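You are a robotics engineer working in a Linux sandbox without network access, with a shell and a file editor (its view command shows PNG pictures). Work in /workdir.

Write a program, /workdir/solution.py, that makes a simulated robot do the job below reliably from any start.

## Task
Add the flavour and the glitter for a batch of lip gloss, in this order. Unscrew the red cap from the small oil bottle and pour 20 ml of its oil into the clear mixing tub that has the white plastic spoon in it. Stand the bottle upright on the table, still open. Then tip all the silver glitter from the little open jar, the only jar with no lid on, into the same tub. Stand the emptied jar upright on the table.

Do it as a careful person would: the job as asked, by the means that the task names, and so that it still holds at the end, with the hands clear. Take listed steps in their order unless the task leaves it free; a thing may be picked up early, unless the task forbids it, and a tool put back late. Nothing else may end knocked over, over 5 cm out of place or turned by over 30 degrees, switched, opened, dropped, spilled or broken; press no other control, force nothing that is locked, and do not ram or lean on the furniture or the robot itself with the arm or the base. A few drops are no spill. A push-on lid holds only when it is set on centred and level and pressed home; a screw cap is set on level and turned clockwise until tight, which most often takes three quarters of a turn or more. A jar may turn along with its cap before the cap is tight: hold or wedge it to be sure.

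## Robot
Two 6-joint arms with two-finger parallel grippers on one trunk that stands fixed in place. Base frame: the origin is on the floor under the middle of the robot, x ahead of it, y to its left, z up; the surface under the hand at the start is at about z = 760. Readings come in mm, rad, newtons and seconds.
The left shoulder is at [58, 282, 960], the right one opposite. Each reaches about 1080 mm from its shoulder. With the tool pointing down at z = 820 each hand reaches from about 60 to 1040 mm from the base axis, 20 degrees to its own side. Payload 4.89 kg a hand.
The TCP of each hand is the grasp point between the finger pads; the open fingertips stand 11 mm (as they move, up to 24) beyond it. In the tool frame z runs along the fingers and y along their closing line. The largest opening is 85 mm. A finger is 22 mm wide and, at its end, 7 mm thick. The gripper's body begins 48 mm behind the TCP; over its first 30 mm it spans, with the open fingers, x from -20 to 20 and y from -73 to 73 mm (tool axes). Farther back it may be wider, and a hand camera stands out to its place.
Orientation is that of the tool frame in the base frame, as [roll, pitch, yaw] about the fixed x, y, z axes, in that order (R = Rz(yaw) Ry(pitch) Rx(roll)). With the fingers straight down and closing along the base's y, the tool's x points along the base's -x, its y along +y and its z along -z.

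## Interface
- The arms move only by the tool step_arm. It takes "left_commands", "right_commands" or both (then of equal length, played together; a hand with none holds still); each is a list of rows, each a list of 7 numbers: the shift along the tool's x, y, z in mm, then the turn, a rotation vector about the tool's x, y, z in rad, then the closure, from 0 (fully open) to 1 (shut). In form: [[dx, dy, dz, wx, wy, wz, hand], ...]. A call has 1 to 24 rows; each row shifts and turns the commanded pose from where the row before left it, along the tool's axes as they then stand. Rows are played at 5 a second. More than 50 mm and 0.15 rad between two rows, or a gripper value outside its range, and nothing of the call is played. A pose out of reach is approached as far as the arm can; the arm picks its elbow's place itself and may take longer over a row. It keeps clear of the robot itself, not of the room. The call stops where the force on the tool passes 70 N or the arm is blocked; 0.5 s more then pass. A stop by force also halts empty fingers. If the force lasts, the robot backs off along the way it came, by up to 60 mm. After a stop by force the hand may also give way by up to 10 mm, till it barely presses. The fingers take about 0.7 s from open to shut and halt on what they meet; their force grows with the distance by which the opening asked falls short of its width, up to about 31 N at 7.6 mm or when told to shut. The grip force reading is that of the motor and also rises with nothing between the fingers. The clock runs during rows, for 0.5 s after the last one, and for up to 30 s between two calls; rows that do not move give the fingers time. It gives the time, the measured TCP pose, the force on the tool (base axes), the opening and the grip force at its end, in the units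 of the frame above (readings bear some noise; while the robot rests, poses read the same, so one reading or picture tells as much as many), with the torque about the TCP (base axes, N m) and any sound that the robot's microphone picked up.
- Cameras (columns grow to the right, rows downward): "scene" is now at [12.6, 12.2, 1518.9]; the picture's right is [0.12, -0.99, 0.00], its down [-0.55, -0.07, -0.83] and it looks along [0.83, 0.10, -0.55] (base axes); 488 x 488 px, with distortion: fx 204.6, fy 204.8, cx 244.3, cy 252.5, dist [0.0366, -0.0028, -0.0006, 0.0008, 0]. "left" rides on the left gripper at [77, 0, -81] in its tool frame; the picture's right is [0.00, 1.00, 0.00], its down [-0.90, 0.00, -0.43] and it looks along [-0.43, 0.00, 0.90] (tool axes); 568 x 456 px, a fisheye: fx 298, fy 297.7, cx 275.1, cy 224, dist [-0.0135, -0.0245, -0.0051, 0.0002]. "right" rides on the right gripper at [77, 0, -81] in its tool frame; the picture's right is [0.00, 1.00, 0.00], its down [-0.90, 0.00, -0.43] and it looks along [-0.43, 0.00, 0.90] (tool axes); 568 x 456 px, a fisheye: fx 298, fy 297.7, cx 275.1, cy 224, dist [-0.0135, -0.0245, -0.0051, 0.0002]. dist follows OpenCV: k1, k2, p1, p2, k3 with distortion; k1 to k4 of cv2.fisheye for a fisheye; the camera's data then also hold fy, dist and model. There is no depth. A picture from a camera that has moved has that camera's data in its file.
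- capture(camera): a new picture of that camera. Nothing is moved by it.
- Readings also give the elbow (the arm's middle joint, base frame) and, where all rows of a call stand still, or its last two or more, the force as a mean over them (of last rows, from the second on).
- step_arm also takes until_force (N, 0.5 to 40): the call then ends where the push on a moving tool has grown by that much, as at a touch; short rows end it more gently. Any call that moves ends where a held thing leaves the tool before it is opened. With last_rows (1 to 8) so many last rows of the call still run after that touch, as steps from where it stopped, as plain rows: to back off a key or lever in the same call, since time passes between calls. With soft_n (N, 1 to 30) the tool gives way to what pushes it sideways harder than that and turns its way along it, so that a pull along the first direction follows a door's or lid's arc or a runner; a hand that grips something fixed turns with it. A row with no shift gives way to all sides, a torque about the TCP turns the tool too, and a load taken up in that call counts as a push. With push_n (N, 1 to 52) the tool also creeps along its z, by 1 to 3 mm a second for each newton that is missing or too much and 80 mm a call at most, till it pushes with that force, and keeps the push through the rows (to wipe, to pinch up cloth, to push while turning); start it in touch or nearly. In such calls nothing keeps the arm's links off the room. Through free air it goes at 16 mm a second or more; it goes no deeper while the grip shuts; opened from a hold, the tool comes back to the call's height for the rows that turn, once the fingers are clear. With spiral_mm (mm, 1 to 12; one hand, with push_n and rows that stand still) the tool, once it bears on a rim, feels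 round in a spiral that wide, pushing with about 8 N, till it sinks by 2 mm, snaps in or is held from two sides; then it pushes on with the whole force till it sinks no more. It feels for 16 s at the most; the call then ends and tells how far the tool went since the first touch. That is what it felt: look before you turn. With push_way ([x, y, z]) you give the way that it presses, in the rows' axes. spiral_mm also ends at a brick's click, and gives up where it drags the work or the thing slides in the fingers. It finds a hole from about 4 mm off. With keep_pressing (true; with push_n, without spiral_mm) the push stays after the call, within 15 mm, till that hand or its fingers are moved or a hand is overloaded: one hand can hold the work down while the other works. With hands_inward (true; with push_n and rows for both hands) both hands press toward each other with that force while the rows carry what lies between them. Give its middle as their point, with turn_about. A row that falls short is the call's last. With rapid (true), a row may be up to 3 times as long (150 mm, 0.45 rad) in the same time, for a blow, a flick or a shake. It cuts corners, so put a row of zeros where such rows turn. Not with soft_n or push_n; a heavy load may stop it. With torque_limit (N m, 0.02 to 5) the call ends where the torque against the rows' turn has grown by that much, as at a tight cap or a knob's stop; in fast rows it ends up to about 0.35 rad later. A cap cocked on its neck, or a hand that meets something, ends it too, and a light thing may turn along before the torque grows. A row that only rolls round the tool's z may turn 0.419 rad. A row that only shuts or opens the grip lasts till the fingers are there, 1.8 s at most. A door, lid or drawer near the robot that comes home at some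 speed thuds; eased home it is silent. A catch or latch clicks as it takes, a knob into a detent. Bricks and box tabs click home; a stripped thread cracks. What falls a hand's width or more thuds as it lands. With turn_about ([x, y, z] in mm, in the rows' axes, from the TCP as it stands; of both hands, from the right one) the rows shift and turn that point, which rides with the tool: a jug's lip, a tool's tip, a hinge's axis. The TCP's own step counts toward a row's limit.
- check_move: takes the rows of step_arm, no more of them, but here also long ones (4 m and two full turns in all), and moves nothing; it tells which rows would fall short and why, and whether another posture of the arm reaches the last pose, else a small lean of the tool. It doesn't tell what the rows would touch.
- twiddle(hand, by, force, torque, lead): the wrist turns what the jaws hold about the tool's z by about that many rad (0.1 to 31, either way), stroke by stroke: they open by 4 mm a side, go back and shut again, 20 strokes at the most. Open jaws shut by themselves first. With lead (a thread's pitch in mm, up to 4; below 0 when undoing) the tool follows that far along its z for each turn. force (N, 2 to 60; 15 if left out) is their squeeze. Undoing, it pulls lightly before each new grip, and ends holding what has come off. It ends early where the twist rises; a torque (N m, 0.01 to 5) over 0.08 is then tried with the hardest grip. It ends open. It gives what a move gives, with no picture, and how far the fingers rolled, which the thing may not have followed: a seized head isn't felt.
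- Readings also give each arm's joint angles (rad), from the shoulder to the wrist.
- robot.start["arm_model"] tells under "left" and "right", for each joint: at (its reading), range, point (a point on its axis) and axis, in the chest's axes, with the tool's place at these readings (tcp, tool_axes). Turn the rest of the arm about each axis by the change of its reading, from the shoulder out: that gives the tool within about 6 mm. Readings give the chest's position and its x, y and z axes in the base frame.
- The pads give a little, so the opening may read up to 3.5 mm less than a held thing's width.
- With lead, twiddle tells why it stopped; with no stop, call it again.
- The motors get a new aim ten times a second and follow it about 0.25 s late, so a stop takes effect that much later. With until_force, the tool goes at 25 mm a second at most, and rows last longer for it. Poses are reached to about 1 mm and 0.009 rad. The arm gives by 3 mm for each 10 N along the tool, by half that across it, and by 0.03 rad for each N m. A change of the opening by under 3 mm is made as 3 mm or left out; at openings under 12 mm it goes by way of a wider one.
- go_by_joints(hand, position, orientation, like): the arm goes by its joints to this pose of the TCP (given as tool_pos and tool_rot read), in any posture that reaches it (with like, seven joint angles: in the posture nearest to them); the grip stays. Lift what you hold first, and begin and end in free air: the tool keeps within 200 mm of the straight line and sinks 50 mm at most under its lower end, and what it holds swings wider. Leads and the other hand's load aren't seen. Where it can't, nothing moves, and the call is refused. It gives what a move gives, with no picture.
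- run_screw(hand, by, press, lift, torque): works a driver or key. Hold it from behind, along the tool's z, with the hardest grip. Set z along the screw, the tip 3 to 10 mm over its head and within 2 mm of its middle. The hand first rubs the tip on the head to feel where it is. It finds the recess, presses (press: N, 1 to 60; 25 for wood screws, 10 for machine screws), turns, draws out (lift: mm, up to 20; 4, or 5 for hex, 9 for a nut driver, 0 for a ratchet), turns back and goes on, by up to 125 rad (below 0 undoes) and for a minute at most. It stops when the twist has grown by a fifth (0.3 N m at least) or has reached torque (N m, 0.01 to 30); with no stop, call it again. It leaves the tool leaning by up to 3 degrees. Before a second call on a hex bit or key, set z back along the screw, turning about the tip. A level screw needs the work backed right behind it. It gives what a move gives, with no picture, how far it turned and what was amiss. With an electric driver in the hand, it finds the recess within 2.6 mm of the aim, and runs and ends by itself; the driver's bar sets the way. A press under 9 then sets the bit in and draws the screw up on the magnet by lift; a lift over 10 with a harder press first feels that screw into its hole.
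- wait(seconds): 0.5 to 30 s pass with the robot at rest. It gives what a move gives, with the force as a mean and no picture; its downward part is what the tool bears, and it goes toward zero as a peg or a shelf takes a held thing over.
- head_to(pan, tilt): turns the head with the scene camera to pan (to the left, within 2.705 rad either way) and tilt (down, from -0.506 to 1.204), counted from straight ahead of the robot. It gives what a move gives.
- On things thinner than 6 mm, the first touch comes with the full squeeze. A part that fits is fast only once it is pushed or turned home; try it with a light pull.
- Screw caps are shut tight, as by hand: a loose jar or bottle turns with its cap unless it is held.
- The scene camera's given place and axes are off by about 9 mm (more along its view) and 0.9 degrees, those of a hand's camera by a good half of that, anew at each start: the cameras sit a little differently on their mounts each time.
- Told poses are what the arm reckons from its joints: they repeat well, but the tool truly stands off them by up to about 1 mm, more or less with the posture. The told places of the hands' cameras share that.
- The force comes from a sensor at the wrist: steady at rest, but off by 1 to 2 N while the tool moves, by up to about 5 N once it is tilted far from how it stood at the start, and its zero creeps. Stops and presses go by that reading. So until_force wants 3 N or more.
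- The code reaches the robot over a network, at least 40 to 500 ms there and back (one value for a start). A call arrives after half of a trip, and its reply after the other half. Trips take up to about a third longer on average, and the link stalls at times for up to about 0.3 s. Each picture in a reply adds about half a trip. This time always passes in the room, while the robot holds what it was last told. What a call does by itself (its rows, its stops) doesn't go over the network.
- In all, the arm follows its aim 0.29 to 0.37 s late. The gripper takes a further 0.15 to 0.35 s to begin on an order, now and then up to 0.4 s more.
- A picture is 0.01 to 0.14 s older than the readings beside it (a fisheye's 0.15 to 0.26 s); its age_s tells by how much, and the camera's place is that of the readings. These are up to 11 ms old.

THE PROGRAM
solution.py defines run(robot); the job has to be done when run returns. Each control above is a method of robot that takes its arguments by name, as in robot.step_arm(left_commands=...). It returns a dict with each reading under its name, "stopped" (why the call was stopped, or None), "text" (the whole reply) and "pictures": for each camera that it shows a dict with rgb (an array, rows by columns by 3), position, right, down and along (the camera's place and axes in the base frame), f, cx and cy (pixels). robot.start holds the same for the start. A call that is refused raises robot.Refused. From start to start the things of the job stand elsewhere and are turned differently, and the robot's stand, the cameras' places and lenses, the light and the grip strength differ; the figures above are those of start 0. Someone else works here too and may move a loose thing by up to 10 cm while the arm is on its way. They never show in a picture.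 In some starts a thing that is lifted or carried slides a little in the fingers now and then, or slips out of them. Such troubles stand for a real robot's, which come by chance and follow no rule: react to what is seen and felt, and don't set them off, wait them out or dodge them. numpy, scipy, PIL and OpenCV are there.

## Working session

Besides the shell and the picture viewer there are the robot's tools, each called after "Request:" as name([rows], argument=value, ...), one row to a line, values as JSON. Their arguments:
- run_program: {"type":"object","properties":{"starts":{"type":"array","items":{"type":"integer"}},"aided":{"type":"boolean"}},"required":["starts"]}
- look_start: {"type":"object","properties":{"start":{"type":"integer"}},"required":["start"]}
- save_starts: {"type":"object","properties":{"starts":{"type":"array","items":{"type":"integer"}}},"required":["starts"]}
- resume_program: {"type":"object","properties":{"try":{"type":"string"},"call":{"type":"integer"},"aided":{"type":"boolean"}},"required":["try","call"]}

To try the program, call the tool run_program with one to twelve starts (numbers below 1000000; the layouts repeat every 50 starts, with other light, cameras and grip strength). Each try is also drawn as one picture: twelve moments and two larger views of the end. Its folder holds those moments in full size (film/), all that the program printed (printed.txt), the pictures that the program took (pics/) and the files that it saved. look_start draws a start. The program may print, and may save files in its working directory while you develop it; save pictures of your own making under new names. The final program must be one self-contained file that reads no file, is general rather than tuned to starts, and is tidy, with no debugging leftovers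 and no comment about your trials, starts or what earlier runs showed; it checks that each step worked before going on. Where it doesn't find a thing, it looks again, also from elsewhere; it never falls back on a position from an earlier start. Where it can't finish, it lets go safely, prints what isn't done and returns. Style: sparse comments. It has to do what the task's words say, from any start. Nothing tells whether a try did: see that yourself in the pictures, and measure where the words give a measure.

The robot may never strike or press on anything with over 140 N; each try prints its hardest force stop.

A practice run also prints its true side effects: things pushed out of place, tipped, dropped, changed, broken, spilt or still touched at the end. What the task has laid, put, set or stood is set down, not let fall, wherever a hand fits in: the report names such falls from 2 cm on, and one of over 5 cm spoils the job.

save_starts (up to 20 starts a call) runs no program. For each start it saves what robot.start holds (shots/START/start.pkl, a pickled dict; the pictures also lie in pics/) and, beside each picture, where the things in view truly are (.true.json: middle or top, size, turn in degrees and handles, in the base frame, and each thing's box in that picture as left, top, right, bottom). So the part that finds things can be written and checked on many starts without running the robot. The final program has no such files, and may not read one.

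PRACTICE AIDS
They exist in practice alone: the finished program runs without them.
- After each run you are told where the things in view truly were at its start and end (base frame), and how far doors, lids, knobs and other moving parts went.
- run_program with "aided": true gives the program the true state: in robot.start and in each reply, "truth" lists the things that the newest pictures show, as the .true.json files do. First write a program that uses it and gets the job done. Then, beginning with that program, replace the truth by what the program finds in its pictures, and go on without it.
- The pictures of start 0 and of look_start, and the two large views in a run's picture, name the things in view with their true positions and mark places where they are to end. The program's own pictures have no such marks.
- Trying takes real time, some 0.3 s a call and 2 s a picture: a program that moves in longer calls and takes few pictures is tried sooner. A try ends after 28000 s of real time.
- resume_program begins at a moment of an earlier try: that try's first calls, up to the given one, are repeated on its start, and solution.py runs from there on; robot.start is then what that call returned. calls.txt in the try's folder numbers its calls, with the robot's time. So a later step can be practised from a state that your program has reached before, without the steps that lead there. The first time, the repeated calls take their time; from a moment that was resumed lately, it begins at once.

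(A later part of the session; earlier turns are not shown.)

```bash
cd /workdir && ls -la . src runs && cat src/a_see.py
```

```text
.:
total 80
drwxr-xr-x  7 agent agent 4096 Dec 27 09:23 .
drwxr-xr-x 22 root  root  4096 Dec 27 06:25 ..
-rw-r--r--  1 agent agent 4552 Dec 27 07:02 am.py
-rw-r--r--  1 agent agent 3491 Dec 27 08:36 body.py
-rw-r--r--  1 agent agent  851 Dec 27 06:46 cam0.py
-rw-r--r--  1 agent agent 4416 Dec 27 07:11 lib0.py
-rw-r--r--  1 agent agent  726 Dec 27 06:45 mont.py
drwxr-xr-x  2 agent agent 4096 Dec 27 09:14 pics
-rw-r--r--  1 agent agent  296 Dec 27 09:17 rect0.py
drwxr-xr-x 10 agent agent 4096 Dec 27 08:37 runs
drwxr-xr-x 32 agent agent 4096 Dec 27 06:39 shots
-rw-r--r--  1 agent agent 7907 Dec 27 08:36 solution.py
drwxr-xr-x  2 agent agent 4096 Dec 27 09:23 src
drwxr-xr-x  3 agent agent 4096 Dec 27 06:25 start0
-rw-r--r--  1 agent agent  793 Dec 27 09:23 t1.py
-rw-r--r--  1 agent agent  559 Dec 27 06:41 tr.py

runs:
total 40
drwxr-xr-x 10 agent agent 4096 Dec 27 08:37 .
drwxr-xr-x  7 agent agent 4096 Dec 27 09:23 ..
drwxr-xr-x  3 agent agent 4096 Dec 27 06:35 002_start1
drwxr-xr-x  4 agent agent 4096 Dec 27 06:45 004_start0
drwxr-xr-x  4 agent agent 4096 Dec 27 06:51 005_start0
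drwxr-xr-x  4 agent agent 4096 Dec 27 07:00 006_start0
drwxr-xr-x  4 agent agent 4096 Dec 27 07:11 007_start0
drwxr-xr-x  4 agent agent 4096 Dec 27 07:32 008_start0
drwxr-xr-x  4 agent agent 4096 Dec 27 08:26 009_start0
drwxr-xr-x  4 agent agent 4096 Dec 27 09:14 010_start0

src:
total 24
drwxr-xr-x 2 agent agent  4096 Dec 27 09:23 .
drwxr-xr-x 7 agent agent  4096 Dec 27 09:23 ..
-rw-r--r-- 1 agent agent 14046 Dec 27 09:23 a_see.py
"""Pours 20 ml of oil, measured on the kitchen scale, and then the glitter into the mixing tub.

Lengths are in mm, named angles (azimuth, pitch, tilt) in degrees, rotation vectors in rad.
"""
import cv2
import numpy as np
from scipy.optimize import least_squares
from scipy.spatial.transform import Rotation

UP = np.array([0.0, 0.0, 1.0])
TABLE = 760.0
AREA = (440.0, 1160.0, -520.0, 720.0)

# Heights are counted from the thing's foot.
CAP_TOP, CAP_RADIUS, CAP_HEIGHT = 96.0, 12.5, 19.5
COLLAR_TOP, COLLAR_RADIUS, COLLAR_HEIGHT = 78.0, 12.3, 1.5
BOTTLE_HEIGHT, BOTTLE_RADIUS = 93.0, 18.0
JAR_HEIGHT, JAR_RADIUS = 32.0, 21.0
JAR_RING_TOP, JAR_RING_RADIUS, JAR_RING_HEIGHT = 31.0, 19.0, 2.0
TUB_RIM, TUB_HALF_SIZE, SPOON_TOP = 71.0, (67.0, 69.0), 90.0
SCALE_TOP, DISPLAY_SIZE, DISPLAY_TO_MIDDLE = 18.0, (58.0, 23.5), 86.0


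def turn(rotvec):
    return cv2.Rodrigues(np.asarray(rotvec, float))[0]


def rotvec_of(matrix):
    return Rotation.from_matrix(matrix).as_rotvec()


def unit(v):
    v = np.asarray(v, float)
    return v / np.maximum(np.linalg.norm(v, axis=-1, keepdims=True), 1e-9)


def heading(azimuth):
    a = np.radians(azimuth)
    return np.stack([np.cos(a), np.sin(a), 0 * a], -1)


def azimuth_of(v):
    return float(np.degrees(np.arctan2(v[1], v[0])))


def at_height(point, z):
    return np.array([point[0], point[1], z], float)


def level_distance(a, b):
    return float(np.hypot(a[0] - b[0], a[1] - b[1]))


# ---------------------------------------------------------------- seeing

class View:
    """A hand camera's picture; mount is the camera's shift and turn off its told place."""

    def __init__(self, picture, mount):
        self.picture = picture
        self.rgb = np.asarray(picture["rgb"], np.float32)
        told = np.column_stack([picture["right"], picture["down"], picture["along"]])
        self.position = np.asarray(picture["position"]) + told @ mount[:3]
        self.axes = told @ turn(mount[3:])
        self.focal = np.array([picture["f"], picture["fy"]])
        self.centre = np.array([picture["cx"], picture["cy"]])
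        self.lens = np.r_[np.asarray(picture["dist"])[3::-1], 1.0]

    def project(self, points):
        q = (points - self.position) @ self.axes
        side = np.maximum(np.hypot(q[..., 0], q[..., 1]), 1e-9)
        angle = np.minimum(np.arctan2(side, q[..., 2]), 1.3)
        reach = angle * np.polyval(self.lens, angle ** 2) / side
        return self.centre + self.focal * q[..., :2] * reach[..., None]

    def on_level(self, pixel, z):
        xy = (np.asarray(pixel) - self.centre) / self.focal
        angle = bent = max(np.hypot(*xy), 1e-9)
        for _ in range(12):
            angle = min(bent / np.polyval(self.lens, angle ** 2), 1.3)
        ray = self.axes @ np.r_[xy * np.sin(angle) / bent, np.cos(angle)]
        return self.position + ray * (z - self.position[2]) / min(ray[2], -1e-3)

    def sample(self, points):
        return resample(self.rgb, self.project(points))

    def redness(self):
        return self.rgb @ np.float32([1, -0.75, -0.55])

    def red_mask(self):
        r, g, b = cv2.split(cv2.GaussianBlur(self.rgb, (0, 0), 0.8))
        return ((r > 2.1 * g) & (r > 1.7 * b) & (r > 40)).astype(np.uint8)


def resample(image, pixels):
    return cv2.remap(image, pixels.astype(np.float32), None, cv2.INTER_CUBIC)


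def level_grid(area, z, step):
    x, y = np.meshgrid(np.arange(area[0], area[1], step), np.arange(area[2], area[3], step), indexing="ij")
    return np.stack([x, y, np.full_like(x, z)], -1)


def around(point, reach):
    return point[0] - reach, point[0] + reach, point[1] - reach, point[1] + reach


def shifted(image, offset):
    """The image's values at the given (row, column) offset from each pixel."""
    matrix = np.float32([[1, 0, -offset[1]], [0, 1, -offset[0]]])
    return cv2.warpAffine(image, matrix, image.shape[::-1], borderMode=cv2.BORDER_REPLICATE)


def peaks(score, least, count, apart):
    score = score.copy()
    for _ in range(count):
        i, j = np.unravel_index(np.argmax(score), score.shape)
        if score[i, j] < least:
            return
        yield i, j, float(score[i, j])
        cv2.circle(score, (int(j), int(i)), apart, -1.0, -1)


def fit_round(view, image, top, radius, height, axis=UP, z_slack=4.0, hinge=None, search=5.0):
    """Fits a cylinder's outline to where the image falls off outward.

    Gives the middle of its top, its axis (free to turn about hinge) and the share of the outline found.
    """
    image = cv2.GaussianBlur(image, (0, 0), 0.7)
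    first = unit(np.cross(axis, [0.3, 0.9, 0.1]))
    angles = np.linspace(0, 2 * np.pi, 64, endpoint=False)[:, None]
    outward = np.cos(angles) * first + np.sin(angles) * np.cross(axis, first)
    facing = (outward * (view.position - top - radius * outward)).sum(1) > 0
    seen_from_top = (view.position - top) @ axis > 0
    outline = radius * outward - height * (facing == seen_from_top)[:, None] * axis
    hinge, tilt_slack = (first, 1e-4) if hinge is None else (hinge, 0.3)
    prior = np.diag(1 / np.array([30.0, 30.0, z_slack, tilt_slack]) ** 2)

    def pixels(x, extra=0.0):
        return view.project(top + x[:3] + (outline + extra) @ turn(hinge * x[3]).T)

    x = np.zeros(4)
    px_per_mm = view.focal[0] / np.linalg.norm(top - view.position)
    for reach in (max(3.0, search * px_per_mm), max(2.5, 0.4 * search * px_per_mm), 2.0, 2.0):
        base = pixels(x)
        normal = unit(pixels(x, 0.1 * np.cross(axis, outward)) - base)[:, ::-1] * [1, -1]
        normal *= np.sign((normal * (pixels(x, 0.1 * outward) - base)).sum(1))[:, None]
        steps = np.arange(-reach - 0.5, reach + 0.6, 0.125)
        profile = resample(image, base[:, None] + steps[None, :, None] * normal[:, None])
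        fall = profile[:, :-8] - profile[:, 8:]
        offset, strength = steps[4:-4][fall.argmax(1)], fall.max(1)
        strength = np.clip(strength / max(np.percentile(strength, 70), 1.5), 0, 1)
        slope = np.stack([((pixels(x + d) - base) * normal).sum(1) / 1e-3 for d in 1e-3 * np.eye(4)], 1)
        change = np.zeros(4)
        for scale in np.geomspace(reach, 0.5, 8):
            weight = strength / (1 + ((offset - slope @ change) / scale) ** 2) ** 2
            weighted = slope.T * weight
            change = np.linalg.solve(weighted @ slope + prior, weighted @ offset - prior @ x)
        x = x + change
    found = (np.abs(offset - slope @ change) < 0.9) & (strength > 0.3)
    return top + x[:3], turn(hinge * x[3]) @ axis, float(found.mean())


def find_cap(view, near=None, z_slack=4.0):
    """The middle of the red cap's top, or None."""
    mask = cv2.morphologyEx(view.red_mask(), cv2.MORPH_OPEN, np.ones((3, 3), np.uint8))
    _, _, stats, middles = cv2.connectedComponentsWithStats(mask)
    best, best_share = None, 0.6
    for area, middle in zip(stats[1:, cv2.CC_STAT_AREA], middles[1:]):
        guess = view.on_level(middle, TABLE + CAP_TOP - CAP_HEIGHT / 2)
        ray = guess - view.position
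        steep = abs(unit(ray)[2])
        face = np.pi * CAP_RADIUS ** 2 * steep + 2 * CAP_RADIUS * CAP_HEIGHT * np.sqrt(1 - steep ** 2)
        size = area / face * (np.linalg.norm(ray) / view.focal[0]) ** 2
        if not (0.5 < size < 1.7 and AREA[0] < guess[0] < AREA[1] and AREA[2] < guess[1] < AREA[3]):
            continue
        if near is not None and level_distance(guess, near) > 160:
            continue
        top, _, share = fit_round(view, view.redness(), at_height(guess, TABLE + CAP_TOP), CAP_RADIUS, CAP_HEIGHT,
                                  z_slack=z_slack, search=3.0)
        if share > best_share:
            best, best_share = top, share
    return best


def fit_collar(view, foot, axis=UP, hinge=None, z_slack=1.0):
    """The open bottle's foot and axis, from the red collar under its neck; None if it isn't near there."""
    guess = foot + COLLAR_TOP * axis
    _, labels, stats, _ = cv2.connectedComponentsWithStats(view.red_mask())
    px_per_mm = view.focal[0] / np.linalg.norm(guess - view.position)
    expected = view.project(guess)
    best, best_share = None, 0.6
    for left, top, width, height, _ in stats[1:]:
        middle = np.array([left + (width - 1) / 2, top + (height - 1) / 2])
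        if 18 < max(width, height) / px_per_mm < 40 and np.linalg.norm(middle - expected) < 110 * px_per_mm:
            start = view.on_level(middle, guess[2] - COLLAR_HEIGHT / 2) + COLLAR_HEIGHT / 2 * axis
            centre, fitted, share = fit_round(view, view.redness(), start, COLLAR_RADIUS, COLLAR_HEIGHT,
                                              axis, z_slack, hinge, search=3.0)
            if share > best_share:
                best, best_share = (centre - COLLAR_TOP * fitted, fitted), share
    return best


def find_jar(view, area=AREA, full=True):
    """The open jar's foot and a score: a dark ring, speckled inside while it is full."""
    step = 1.5
    grid = level_grid(area, TABLE + JAR_RING_TOP, step)
    rgb = view.sample(grid)
    light = cv2.GaussianBlur(rgb[..., 0], (0, 0), 0.6) + 12
    score = np.zeros_like(light)
    for way in heading(np.arange(0, 360, 15.0))[:, :2] / step:
        ring = np.minimum(shifted(light, way * (JAR_RING_RADIUS - 2)), shifted(light, way * JAR_RING_RADIUS))
        outside = shifted(light, way * (JAR_RING_RADIUS + 4.5))
        score += np.clip((outside - ring) / (outside + ring) / 0.1, -0.5, 1) / 24
    for i, j, value in peaks(cv2.GaussianBlur(score, (0, 0), 0.7), 0.5, 8, 12):
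        distance = np.linalg.norm(grid - grid[i, j], axis=-1)
        inside, outside = light[distance < 13], np.median(light[(distance > 24) & (distance < 34)])
        near = rgb[distance < 30]
        if np.mean(near[:, 0] > 2.1 * near[:, 1] + 15) > 0.03:
            continue
        if np.percentile(inside, 90) < 0.4 * outside or (full and inside.std() < 0.05 * outside):
            continue
        return at_height(grid[i, j], TABLE), value
    return None


def fit_jar(view, foot):
    top, _, share = fit_round(view, -view.rgb[..., 0], foot + JAR_RING_TOP * UP, JAR_RING_RADIUS, JAR_RING_HEIGHT,
                              z_slack=0.5, search=2.5)
    return at_height(top, TABLE) if share > 0.45 else None


def find_tub(view, area=AREA):
    """The middle of the rim of the clear tub that has the white spoon in it, or None."""
    step = 2.0
    grid = level_grid(area, TABLE + TUB_RIM, step)
    blue = cv2.GaussianBlur(view.sample(grid)[..., 2], (0, 0), 0.7) + 12
    yaws = np.arange(0, 90, 10.0)
    scores = np.zeros((len(yaws), *blue.shape), np.float32)
    for azimuth in np.arange(0, 360, 10.0):
        way = heading(azimuth)[:2] / step
        sides = (shifted(blue, 3 * way) + shifted(blue, 8 * way) + shifted(blue, -6 * way)) / 3
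        beyond = shifted(blue, 7 * way)
        ridge = np.clip(np.minimum(blue - sides, blue - beyond) / (blue + sides) / 0.04, -0.5, 1) / 36
        for score, yaw in zip(scores, yaws):
            radius = (np.abs(heading(azimuth - yaw)[:2] / TUB_HALF_SIZE) ** 2.7).sum() ** (-1 / 2.7)
            score += shifted(ridge, way * radius)
    for i, j, value in peaks(scores.max(0), 0.3, 5, 25):
        inside = blue[np.linalg.norm(grid - grid[i, j], axis=-1) < 60]
        if 0.02 < np.mean(inside > 1.45 * np.median(inside)) < 0.22:
            return grid[i, j].copy(), value
    return None


def find_display(view, area=AREA, step=1.5):
    """The middle of the scale's display and the azimuth from it to the platform, or None."""
    grid = level_grid(area, TABLE + SCALE_TOP, step)
    rgb = cv2.GaussianBlur(view.sample(grid), (0, 0), 0.7)
    green = rgb[..., 1]
    kernel = np.ones((int(34 / step), int(34 / step)), np.uint8)
    dark, bright = cv2.morphologyEx(green, cv2.MORPH_OPEN, kernel), cv2.dilate(green, kernel[::3, ::3])
    mask = (green > 1.5 * dark + 12) & (green > (dark + bright) / 2)
    contours, _ = cv2.findContours(mask.astype(np.uint8), cv2.RETR_LIST, cv2.CHAIN_APPROX_SIMPLE)
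    for contour in contours:
        (j, i), sides, angle = cv2.minAreaRect(contour)
        size = (np.array(sorted(sides, reverse=True)) + 1) * step
        if np.abs(size - DISPLAY_SIZE).max() > 8 or cv2.contourArea(cv2.convexHull(contour)) < 0.8 * np.prod(sides):
            continue
        middle = grid[0, 0] + step * np.array([i, j, 0])
        azimuth = (-angle + (90 if sides[0] >= sides[1] else 0)) % 180 - 90
        face = np.percentile(view.sample(patch(middle, azimuth, 25, 9, 2.0))[..., 1], 70)
        platform = view.sample(patch(middle + 45 * heading(azimuth), azimuth, 65, 25, 4.0))[..., 1]
        if np.percentile(platform, 60) < 0.6 * face:
            return middle, azimuth
    return None


def patch(middle, azimuth, half_width, half_height, step):
    """Level points laid out as a picture whose top lies toward the azimuth."""
    across, down = np.meshgrid(np.arange(-half_width, half_width, step) + step / 2,
                               np.arange(-half_height, half_height, step) + step / 2)
    return middle + across[..., None] * heading(azimuth - 90) - down[..., None] * heading(azimuth)


def solve_mount(sightings):
    """The camera's mount and the cap's top from (picture, cap in the camera's axes) pairs, and the worst miss."""
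    def misses(x):
        result = []
        for picture, local in sightings:
            view = View(picture, x[:6])
            miss = (x[6:] - view.position) @ view.axes - local
            distance, along = np.linalg.norm(local), unit(local)
            result.append((miss - along * (miss @ along)) / (0.4 + 0.001 * distance)
                          + along * (miss @ along) / (0.5 + 5e-5 * distance ** 2))
        return np.concatenate(result)

    def residuals(x):
        return np.r_[misses(x), x[:3] / 4.0, x[3:6] / 0.007, (x[8] - TABLE - CAP_TOP) / 0.7]

    view = View(sightings[-1][0], np.zeros(6))
    x = least_squares(residuals, np.r_[np.zeros(6), view.position + view.axes @ sightings[-1][1]],
                      x_scale=[1, 1, 1, 0.003, 0.003, 0.003, 1, 1, 1]).x
    return x[:6], x[6:], float(np.abs(misses(x)).max())
```

```bash
cd /workdir && cat lib0.py && cat body.py && cat tr.py mont.py t1.py
```

```text
import numpy as np, cv2, pickle
from scipy.spatial.transform import Rotation as Ro

def rotv(v): return Ro.from_rotvec(v).as_matrix()
def vec(R): return Ro.from_matrix(R).as_rotvec()
def unit(v):
    v=np.asarray(v,float); return v/np.linalg.norm(v)
def frame(az, pitch, up=True):
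    """tool pointing to azimuth az, pitch (deg) below level; camera on top if up"""
    a,p=np.radians([az,pitch])
    z=np.array([np.cos(a)*np.cos(p),np.sin(a)*np.cos(p),-np.sin(p)])
    x=np.array([np.cos(a)*np.sin(p),np.sin(a)*np.sin(p),np.cos(p)])*(1 if up else -1)
    return np.c_[x,np.cross(z,x),z]
DOWN=frame(180,90)

class Bot:
    def __init__(s,robot):
        s.robot=robot; s.r=dict(robot.start); s.g={'left':0.,'right':0.}; s.v=0
    def pose(s,h): return np.array(s.r[h+'_tool_pos']),Ro.from_euler('xyz',s.r[h+'_tool_rot']).as_matrix()
    def call(s,name,**k):
        r=getattr(s.robot,name)(**k); s.r.update(r)
        if r.get('stopped'): print('STOP',name,r['stopped'])
        return r
    def rows(s,h,p,R,v=40,w=0.13):
        p0,R0=s.pose(h); d=np.asarray(p,float)-p0; rv=vec(R0.T@R)
        n=int(max(1,np.ceil(np.linalg.norm(d)/v),np.ceil(np.linalg.norm(rv)/w)))
        return [[*map(float,(R0@rotv(rv*i/n)).T@d/n),*map(float,rv/n),s.g[h]] for i in range(n)]
    def move(s,h,p,R=None,v=40,w=0.13,**k):
        if R is None: R=s.pose(h)[1]
        rows=s.rows(h,p,R,v,w)
        for i in range(0,len(rows),24):
            r=s.call('step_arm',**{h+'_commands':rows[i:i+24]},**k)
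            if r['stopped']: break
        p1,R1=s.pose(h)
        if s.v or np.linalg.norm(p1-p)>4: print('move',h,np.round(p1,1),'err',np.round(p1-p,1),np.round(vec(R1.T@R),3),s.r[h+'_joint angles'],s.r[h+'_force'],list(r.get('pictures',{})),r['time'])
        return r
    def grip(s,h,g):
        s.g[h]=g
        r=s.call('step_arm',**{h+'_commands':[[0,0,0,0,0,0,g]]*2})
        print('grip',h,r[h+'_grip_width'],r[h+'_grip_force'])
        return r
    def joints(s,h,p,R,like=None):
        k={} if like is None else {'like':list(map(float,like))}
        r=s.call('go_by_joints',hand=h,position=list(map(float,p)),orientation=list(map(float,Ro.from_matrix(R).as_euler('xyz'))),**k)
        print('joints',h,r[h+'_tool_pos'],r[h+'_joint angles'],r['time'])
        return r
    def shot(s,c,name):
        r=s.robot.capture(camera=c)
        p=r['pictures'][c]
        cv2.imwrite(name+'.png',p['rgb'][...,::-1])
        pickle.dump(dict(pic=p,r={k:v for k,v in s.r.items() if k!='pictures'},truth=r.get('truth')),open(name+'.pkl','wb'))
        return r

class Arm:
    def __init__(s,m,chest=(0,0,960)):
        k=[0,1,3,4,5,6]
        s.at=np.array(m['at'])[k]; s.lim=np.array(m['range'])[k]
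        s.pt=np.array(m['point'])[k]+chest; s.ax=np.array([unit(m['axis'][i]) for i in k])
        s.tcp=np.array(m['tcp'])+chest; s.R0=Ro.from_matrix(np.array(m['tool_axes']).T).as_matrix()
    def fk(s,q):
        R=np.eye(3); t=np.zeros(3); P=[];A=[]
        for pt,ax,d in zip(s.pt,s.ax,q-s.at):
            P.append(R@pt+t); A.append(R@ax)
            Q=cv2.Rodrigues(ax*d)[0]; t=t+R@(pt-Q@pt); R=R@Q
        return R@s.tcp+t,R@s.R0,np.array(P),np.array(A)
    def ik(s,p,R,q):
        q=np.array(q,float)
        for _ in range(60):
            p1,R1,P,A=s.fk(q)
            e=np.r_[(p-p1)/300,vec(R@R1.T)]
            if np.linalg.norm(e)<1e-3: return q if np.all((q>s.lim[:,0])&(q<s.lim[:,1])) else None
            J=np.r_[np.cross(A,p1-P).T/300,A.T]
            d=J.T@np.linalg.solve(J@J.T+1e-4*np.eye(6),e)
            q+=d*min(1,0.4/np.abs(d).max())
        return None
SIDE=[0,0.8,1.5,0.4,-1.2,0]; TOP=[0.1,0.4,1.5,1.9,1.57,0]
def seven(q): return [q[0],q[1],0,*q[2:]]

UP=np.array([0,0,1.])
def tru(r,name):
    for t in r.get('truth') or []:
        if t['name']==name and (name!='lid' or t['size'][0]<30): return t
def play(b,h,poses,**k):
    p0,R0=b.pose(h); rows=[]
    for p,R in poses:
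        d=p-p0; rv=vec(R0.T@R); n=int(max(1,np.ceil(np.linalg.norm(d)/45),np.ceil(np.linalg.norm(rv)/0.14)))
        rows+=[[*map(float,(R0@rotv(rv*i/n)).T@d/n),*map(float,rv/n),b.g[h]] for i in range(n)]; p0,R0=p,R
    for i in range(0,len(rows),24):
        r=b.call('step_arm',**{h+'_commands':rows[i:i+24]},**k)
    return r
def rolled(F,axis,tilt,sign):
    a=np.hypot(axis[0],axis[1])*np.hypot(F[2,0],F[2,1]); c=(np.cos(np.radians(tilt))-axis[2]*F[2,2])/a
    return F@rotv([0,0,sign*np.arccos(np.clip(c,-1,1))])
def run(robot):
    b=Bot(robot); L=Arm(robot.start['arm_model']['left']); Rr=Arm(robot.start['arm_model']['right'])
    B=np.array(tru(robot.start,'cherry oil bottle')['centre']); B[2]=805
    J=np.array(tru(robot.start,'glitter jar')['centre']); TB=np.array(tru(robot.start,'mixing tub')['centre'])
    F=frame(-15,17); p=B-70*F[:,2]+200*UP
    b.joints('left',p,F,seven(L.ik(p,F,SIDE)))
    b.move('left',B-70*F[:,2]); b.move('left',B,v=20); b.grip('left',1); b.move('left',B+60*UP,v=20)
    W=np.array([620,160,805.]); F=frame(-25,17)
    b.move('left',W+60*UP,F,v=20); b.move('left',W+3*UP,v=20); b.move('left',W,v=2)
    T=frame(155,90); C=W[:2]
    b.move('right',[C[0],C[1]-100,1000],T); b.move('right',[*C,930],T); z=866.5
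    for i in range(6):
        b.grip('right',0.57); b.move('right',[*C,z],T@rotv([0,0,0.75]),v=15); b.grip('right',1)
        z+=0.7; b.move('right',[*C,z],T@rotv([0,0,-0.75]))
    b.move('right',[*C,z+15],v=2,until_force=6)
    b.move('right',[*C,950],T); b.move('right',[560,-180,950],T); b.move('right',[560,-180,795],T)
    b.move('right',[560,-180,775],T,v=3,until_force=4); b.grip('right',0.5); b.move('right',[560,-180,1000],T)
    p=np.array([650,-200,1000.]); F=frame(40,10)
    b.joints('right',p,F,seven(Rr.ik(p,F,SIDE))); b.grip('right',0)
    b.move('left',W+120*UP,v=25)
    G=frame(-5,17); axis=G.T@UP
    def look(tag):
        S=np.array([TB[0]+10,TB[1]+410,823.]); F=G
        b.move('left',S+80*UP,F); b.move('left',S+4*UP,v=25); b.move('left',S-0.5*UP,v=2)
        b.grip('left',0); b.move('left',S-140*F[:,2],v=25); r=b.shot('left',tag+'_scale'); t=tru(r,'cherry oil bottle'); print(tag,t['centre'],t['tilt'])
        assert t['tilt']<5
        S[:2]=t['centre'][:2]
        b.move('left',S,v=25); b.grip('left',1); b.move('left',S+100*UP,v=25)
    look('d0')
    b.move('right',TB+[-110,-110,100],frame(35,0))
    for k,(tilt,hold) in enumerate([(83,20),(85,20),(87,4),(87,20),(89,20),(91,20),(93,20),(96,20),(102,20),(125,20)]):
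        F=frame(-27,25)
        def at(t):
            R=rolled(F,axis,t,1); a=R@axis
            return np.array([*TB[:2],max(897,865+93*a[2]+18*np.hypot(*a[:2]))])-48*a,R
        b.move('left',TB+[-30,100,150],F); b.move('left',at(10)[0],F)
        play(b,'left',[at(t) for t in np.r_[np.arange(12,76,6.),np.arange(76,tilt,1.),tilt]])
        r=b.shot('right',f'e{k}_0'); print('tilt',tilt,hold,np.degrees(np.arccos((b.pose('left')[1]@axis)[2])),tru(r,'cherry oil bottle')['tilt'])
        r=b.call('wait',seconds=hold)
        play(b,'left',[at(t) for t in np.arange(tilt-5,10,-5.)])
        b.move('left',TB+[-30,100,150],frame(-27,17))
        look(f'd{k+1}')
    b.move('left',[650,350,900],G); b.move('left',[650,350,805],v=15); b.grip('left',0); b.move('left',np.array([650,350,805])-100*G[:,2]); b.move('left',[550,350,1000])
    F=frame(35,30); P=np.array([J[0],J[1],785.])-6*unit([*F[:2,2],0]); axis=F.T@UP
    b.move('right',P-70*F[:,2]+100*UP,F); b.move('right',P-70*F[:,2]); b.shot('right','g0'); b.move('right',P,v=15); b.grip('right',1); b.shot('right','g1')
    b.move('right',P+110*UP,v=20)
    F=frame(28,10); b.move('left',TB+[-120,130,130],frame(-40,10))
    b.move('right',[*TB[:2],895],F)
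    for t in (45,60,75,90,105,120,135):
        R=rolled(F,axis,t,-1); b.move('right',np.array([*TB[:2],885])-15*R@axis,R,w=0.06); b.call('wait',seconds=1.5); b.shot('right',f'h{t:03d}'); b.shot('left',f'i{t:03d}')
    b.move('right',[*TB[:2],895],F); b.shot('right','g2'); b.shot('left','g3')
import json,pickle,sys,os
def truth(s):
    T={}
    for c in ['scene','left','right']:
        for t in json.load(open(f'shots/{s}/pics/000_{c}.true.json'))['things']:
            T[t['name']+('B' if t['name']=='lid' and t['size'][0]>30 else '')]=t
    return T
if __name__=='__main__':
  for s in range(30):
    T=truth(s)
    d=pickle.load(open(f'shots/{s}/start.pkl','rb'))
    print(s, ' | '.join(f"{n[:4]} {[int(x) for x in t.get('centre',t.get('top',[]))]} {int(t.get('yaw',0))}" for n,t in sorted(T.items())), d['left_tool_pos'], d['right_tool_pos'])
import sys,cv2,numpy as np
def mont(files,out,cols=3,scale=1.0,crop=None):
    ims=[cv2.imread(f) if isinstance(f,str) else f for f in files]
    if crop: ims=[i[crop[1]:crop[3],crop[0]:crop[2]] for i in ims]
    if scale!=1: ims=[cv2.resize(i,None,fx=scale,fy=scale,interpolation=cv2.INTER_CUBIC if scale>1 else cv2.INTER_AREA) for i in ims]
    h=max(i.shape[0] for i in ims); w=max(i.shape[1] for i in ims)
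    cols=min(cols,len(ims)); rows=(len(ims)+cols-1)//cols
    M=np.zeros((rows*h,cols*w,3),np.uint8)
    for k,i in enumerate(ims): M[k//cols*h:k//cols*h+i.shape[0],k%cols*w:k%cols*w+i.shape[1]]=i
    cv2.imwrite(out,M)
if __name__=='__main__':
    mont(sys.argv[4:],sys.argv[1],int(sys.argv[2]),float(sys.argv[3]))
exec(open('src/a_see.py').read())
import pickle,time; from tr import truth
np.set_printoptions(precision=1,suppress=True,linewidth=200)
Z=np.zeros(6)
for s in range(30):
    d=pickle.load(open(f'shots/{s}/start.pkl','rb')); T=truth(s); out=[]
    for h in ['left','right']:
        v=View(d['pictures'][h],Z); t0=time.time()
        c=find_cap(v); j=find_jar(v); t=find_tub(v); k=find_display(v)
        e=lambda p,n,o=0: '-' if p is None else str((p-T[n]['centre']-o)[:2].round().astype(int))
        out.append(f"cap {e(c,'cherry oil bottle')} jar {e(j and j[0],'glitter jar')} {j[1] if j else 0:.2f} tub {e(t and t[0],'mixing tub')} {t[1] if t else 0:.2f} disp {e(k and k[0],'mixing tub',np.array([-86,410,0]))} {k[1] if k else 0:.0f}")
    print(s,' | '.join(out),f'{time.time()-t0:.1f}')
```

View /workdir/start0/pics/000_scene.png

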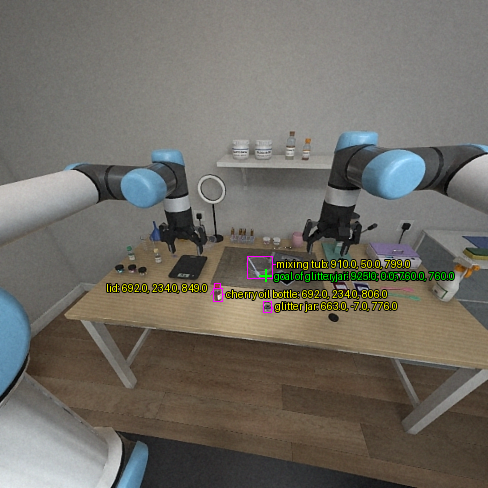

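```bash
cd /workdir && python3 tr.py | cut -c1-400 && python3 mont.py /tmp/m.png 2 1.3 start0/pics/000_left.png start0/pics/000_right.png shots/14/pics/000_left.png shots/14/pics/000_right.png; cat shots/0/pics/000_left.true.json | head -80
```

```text
0 cher [692, 234, 806] 11 | glit [663, -7, 776] -74 | lid [692, 234, 849] 11 | mixi [910, 50, 799] -76 | work [925, 0, 760] -90 [544.3, 277.8, 1140.0] [536.9, -161.1, 1180.1]
1 cher [753, -6, 806] 82 | glit [677, -68, 776] 121 | lid [753, -6, 849] 82 | lidB [650, -300, 764] -90 | mixi [910, 50, 799] -76 | work [925, 0, 760] -90 [505.1, 242.5, 1164.1] [525.0, -197.7, 1145.2]
2 cher [640, 288, 806] -58 | glit [691, -179, 776] -131 | lid [640, 288, 849] -58 | lidB [600, -300, 764] -90 | mixi [860, 50, 799] -76 | work [875, 0, 760] -90 [484.5, 281.4, 1128.3] [542.9, -139.5, 1132.4]
3 cher [767, 382, 806] 177 | glit [667, -9, 776] 123 | lid [767, 382, 849] 177 | lidB [650, -300, 764] -90 | mixi [910, 50, 799] -76 | work [925, 0, 760] -90 [519.3, 407.1, 1195.1] [540.7, -148.0, 1141.5]
4 cher [647, 87, 806] -174 | glit [752, 16, 776] -23 | kitc [824, 355, 779] 0 | lid [647, 87, 849] -174 | lidB [650, -350, 764] -90 | mixi [910, 0, 799] -76 | work [925, -50, 760] -90 [618.2, 271.7, 1105.4] [538.4, -156.0, 1117.9]
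5 cher [514, 336, 806] 21 | glit [517, -116, 776] -144 | kitc [860, 410, 769] -90 | kitc [774, 355, 779] 0 | lid [514, 336, 849] 21 | lidB [600, -350, 764] -90 | mixi [860, 0, 799] -76 | work [875, -50, 760] -90 [639.7, 325.1, 1125.0] [543.3, -138.4, 1151.6]
6 cher [801, -38, 806] 178 | glit [741, 28, 776] 156 | lid [801, -38, 849] 178 | lidB [700, -350, 764] -90 | mixi [960, 0, 799] -76 | work [975, -50, 760] -90 [499.4, 254.2, 1114.6] [585.2, -239.4, 1142.4]
7 cher [698, 225, 806] -10 | glit [713, -207, 776] -77 | kitc [874, 405, 779] 0 | lid [698, 225, 849] -10 | lidB [700, -300, 764] -90 | mixi [960, 50, 799] -76 | work [975, 0, 760] -90 [636.6, 359.5, 1115.4] [538.7, -156.9, 1140.3]
8 cher [770, 231, 806] -132 | glit [604, 13, 776] 78 | lid [770, 231, 849] -132 | lidB [700, -350, 764] -90 | mixi [960, 0, 799] -76 | work [975, -50, 760] -90 [576.6, 274.0, 1184.3] [528.0, -186.9, 1107.3]
9 cher [530, -65, 806] -82 | glit [602, -241, 776] -119 | kitc [774, 355, 779] 0 | lid [530, -65, 849] -82 | lidB [600, -350, 764] -90 | mixi [860, 0, 799] -76 | work [875, -50, 760] -90 [518.3, 213.7, 1114.2] [513.3, -225.5, 1173.6]
10 cher [691, 181, 806] 105 | glit [661, -164, 776] 129 | kitc [824, 305, 779] 0 | lid [691, 181, 849] 105 | mixi [910, -50, 799] -76 | work [925, -100, 760] -90 [609.4, 304.8, 1128.9] [519.6, -211.0, 1188.6]
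11 cher [695, 348, 806] -141 | glit [737, 88, 776] 134 | lid [695, 348, 849] -141 | mixi [910, 0, 799] -76 | work [925, -50, 760] -90 [545.4, 310.3, 1199.2] [469.2, -68.1, 1127.6]
12 cher [620, 178, 806] 115 | glit [677, -193, 776] -126 | kitc [774, 355, 779] 0 | lid [620, 178, 849] 115 | mixi [860, 0, 799] -76 | work [875, -50, 760] -90 [588.7, 233.0, 1166.4] [528.5, -187.5, 1196.1]
13 cher [588, 161, 806] 128 | glit [715, -239, 776] -55 | lid [588, 161, 849] 128 | lidB [650, -350, 764] -90 | mixi [910, 0, 799] -76 | pigm [861, -431, 763] -86 | work [925, -50, 760] -90 [568.2, 285.3, 1150.0] [633.0, -274.0, 1119.2]
14 cher [648, -18, 806] 179 | glit [570, 52, 776] 145 | lid [648, -18, 849] 179 | lidB [600, -350, 764] -90 | mixi [860, 0, 799] -76 | work [875, -50, 760] -90 [525.8, 194.1, 1155.0] [518.2, -213.7, 1172.3]
15 cher [902, 286, 806] 16 | glit [783, -265, 776] -69 | mixi [960, 0, 799] -76 | work [975, -50, 760] -90 [509.3, 233.2, 1137.3] [540.2, -151.1, 1171.8]
16 cher [707, 275, 806] 93 | glit [750, -30, 776] 100 | lid [707, 275, 849] 93 | mixi [960, -50, 799] -76 | work [975, -100, 760] -90 [511.7, 314.0, 1151.2] [541.4, -143.1, 1136.7]
17 cher [648, 45, 806] -161 | glit [717, -108, 776] 29 | kitc [824, 355, 779] 0 | lid [648, 45, 849] -161 | lidB [650, -350, 764] -90 | mixi [910, 0, 799] -76 | work [925, -50, 760] -90 [552.2, 255.2, 1111.2] [614.8, -224.3, 1131.6]
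18 cher [825, 327, 806] -86 | glit [641, 37, 776] 171 | lid [825, 327, 849] -86 | lidB [650, -300, 764] -90 | mixi [910, 50, 799] -76 | work [925, 0, 760] -90 [547.5, 289.4, 1178.9] [540.3, -149.3, 1152.0]
19 cher [597, -127, 806] -99 | glit [719, -250, 776] -174 | lid [597, -127, 849] -99 | mixi [910, -50, 799] -76 | work [925, -100, 760] -90 [531.6, 178.0, 1132.8] [489.8, -272.0, 1192.1]
20 cher [728, 376, 806] 12 | glit [733, -51, 776] -165 | lid [728, 376, 849] 12 | mixi [910, 0, 799] -76 | work [925, -50, 760] -90 [569.1, 365.8, 1180.7] [452.2, -142.3, 1200.6]
21 cher [724, -50, 806] -164 | glit [631, 64, 776] 2 | lid [724, -50, 849] -164 | lidB [700, -350, 764] -90 | mixi [960, 0, 799] -76 | work [975, -50, 760] -90 [507.6, 237.5, 1190.8] [526.2, -192.4, 1137.4]
22 cher [603, -56, 806] -12 | glit [669, -74, 776] -166 | kitc [774, 305, 779] 0 | lid [603, -56, 849] -12 | lidB [600, -400, 764] -90 | mixi [860, -50, 799] -76 | pigm [839, -190, 768] -42 | work [875, -100, 760] -90 [572.7, 243.4, 1143.2] [628.1, -328.0, 1139.2]
23 cher [626, 363, 806] 179 | glit [626, -236, 776] 9 | lid [626, 363, 849] 179 | mixi [960, 0, 799] -76 | work [975, -50, 760] -90 [492.0, 268.9, 1205.2] [546.8, -122.5, 1149.4]
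24 cher [672, -82, 806] -178 | glit [590, 13, 776] -94 | lid [672, -82, 849] -178 | lidB [650, -350, 764] -90 | mixi [910, 0, 799] -76 | work [925, -50, 760] -90 [525.5, 195.3, 1150.7] [509.1, -234.8, 1154.5]
25 cher [673, -27, 806] -46 | glit [802, -257, 776] 114 | lid [673, -27, 849] -46 | lidB [700, -350, 764] -90 | mixi [960, 0, 799] -76 [520.1, 211.0, 1138.0] [618.4, -329.8, 1150.1]
26 cher [727, 300, 806] 88 | glit [708, -44, 776] 132 | kitc [824, 355, 779] 0 | lid [727, 300, 849] 88 | lidB [650, -350, 764] -90 | mixi [910, 0, 799] -76 | work [925, -50, 760] -90 [632.9, 333.1, 1140.3] [537.1, -159.4, 1151.0]
27 cher [694, 336, 806] 10 | glit [673, 14, 776] -23 | lid [694, 336, 849] 10 | mixi [960, -50, 799] -76 | work [975, -100, 760] -90 [556.5, 251.4, 1127.8] [460.9, -112.4, 1186.5]
28 cher [786, 75, 806] -63 | glit [706, -96, 776] -29 | lid [786, 75, 849] -63 | lidB [700, -400, 764] -90 | mixi [960, -50, 799] -76 | work [975, -100, 760] -90 [517.9, 214.8, 1109.5] [572.8, -302.7, 1114.5]
29 cher [706, 93, 806] -45 | glit [630, -39, 776] -67 | lid [706, 93, 849] -45 | lidB [600, -300, 764] -90 | mixi [860, 50, 799] -76 | work [875, 0, 760] -90 [481.0, 288.5, 1172.7] [540.5, -148.4, 1137.0]
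{"time_s": 0.0, "things": [{"name": "cherry oil bottle", "centre": [692.0, 234.0, 806.0], "size": [36.0, 36.0, 93.0], "yaw": 11.0, "tilt": 0, "foot_top_z": [760.0, 853.0], "box": [237, 216, 262, 247]}, {"name": "mixing tub", "centre": [910.0, 50.0, 799.0], "size": [140.0, 151.0, 68.0], "yaw": -76.0, "tilt": 0, "foot_top_z": [765.0, 834.0], "box": [170, 308, 203, 359]}, {"name": "work table", "top": [925.0, 0.0, 760.0], "size": [1760.0, 780.0], "yaw": -90.0}, {"name": "glitter jar", "centre": [663.0, -7.0, 776.0], "size": [42.0, 42.0, 32.0], "yaw": -74.0, "tilt": 0, "foot_top_z": [760.0, 792.0], "box": [111, 200, 135, 226]}, {"name": "lid", "centre": [692.0, 234.0, 849.0], "size": [25.0, 25.0, 14.0], "yaw": 11.0, "tilt": 0, "foot_top_z": [842.0, 856.0], "box": [239, 241, 256, 259]}]}
```

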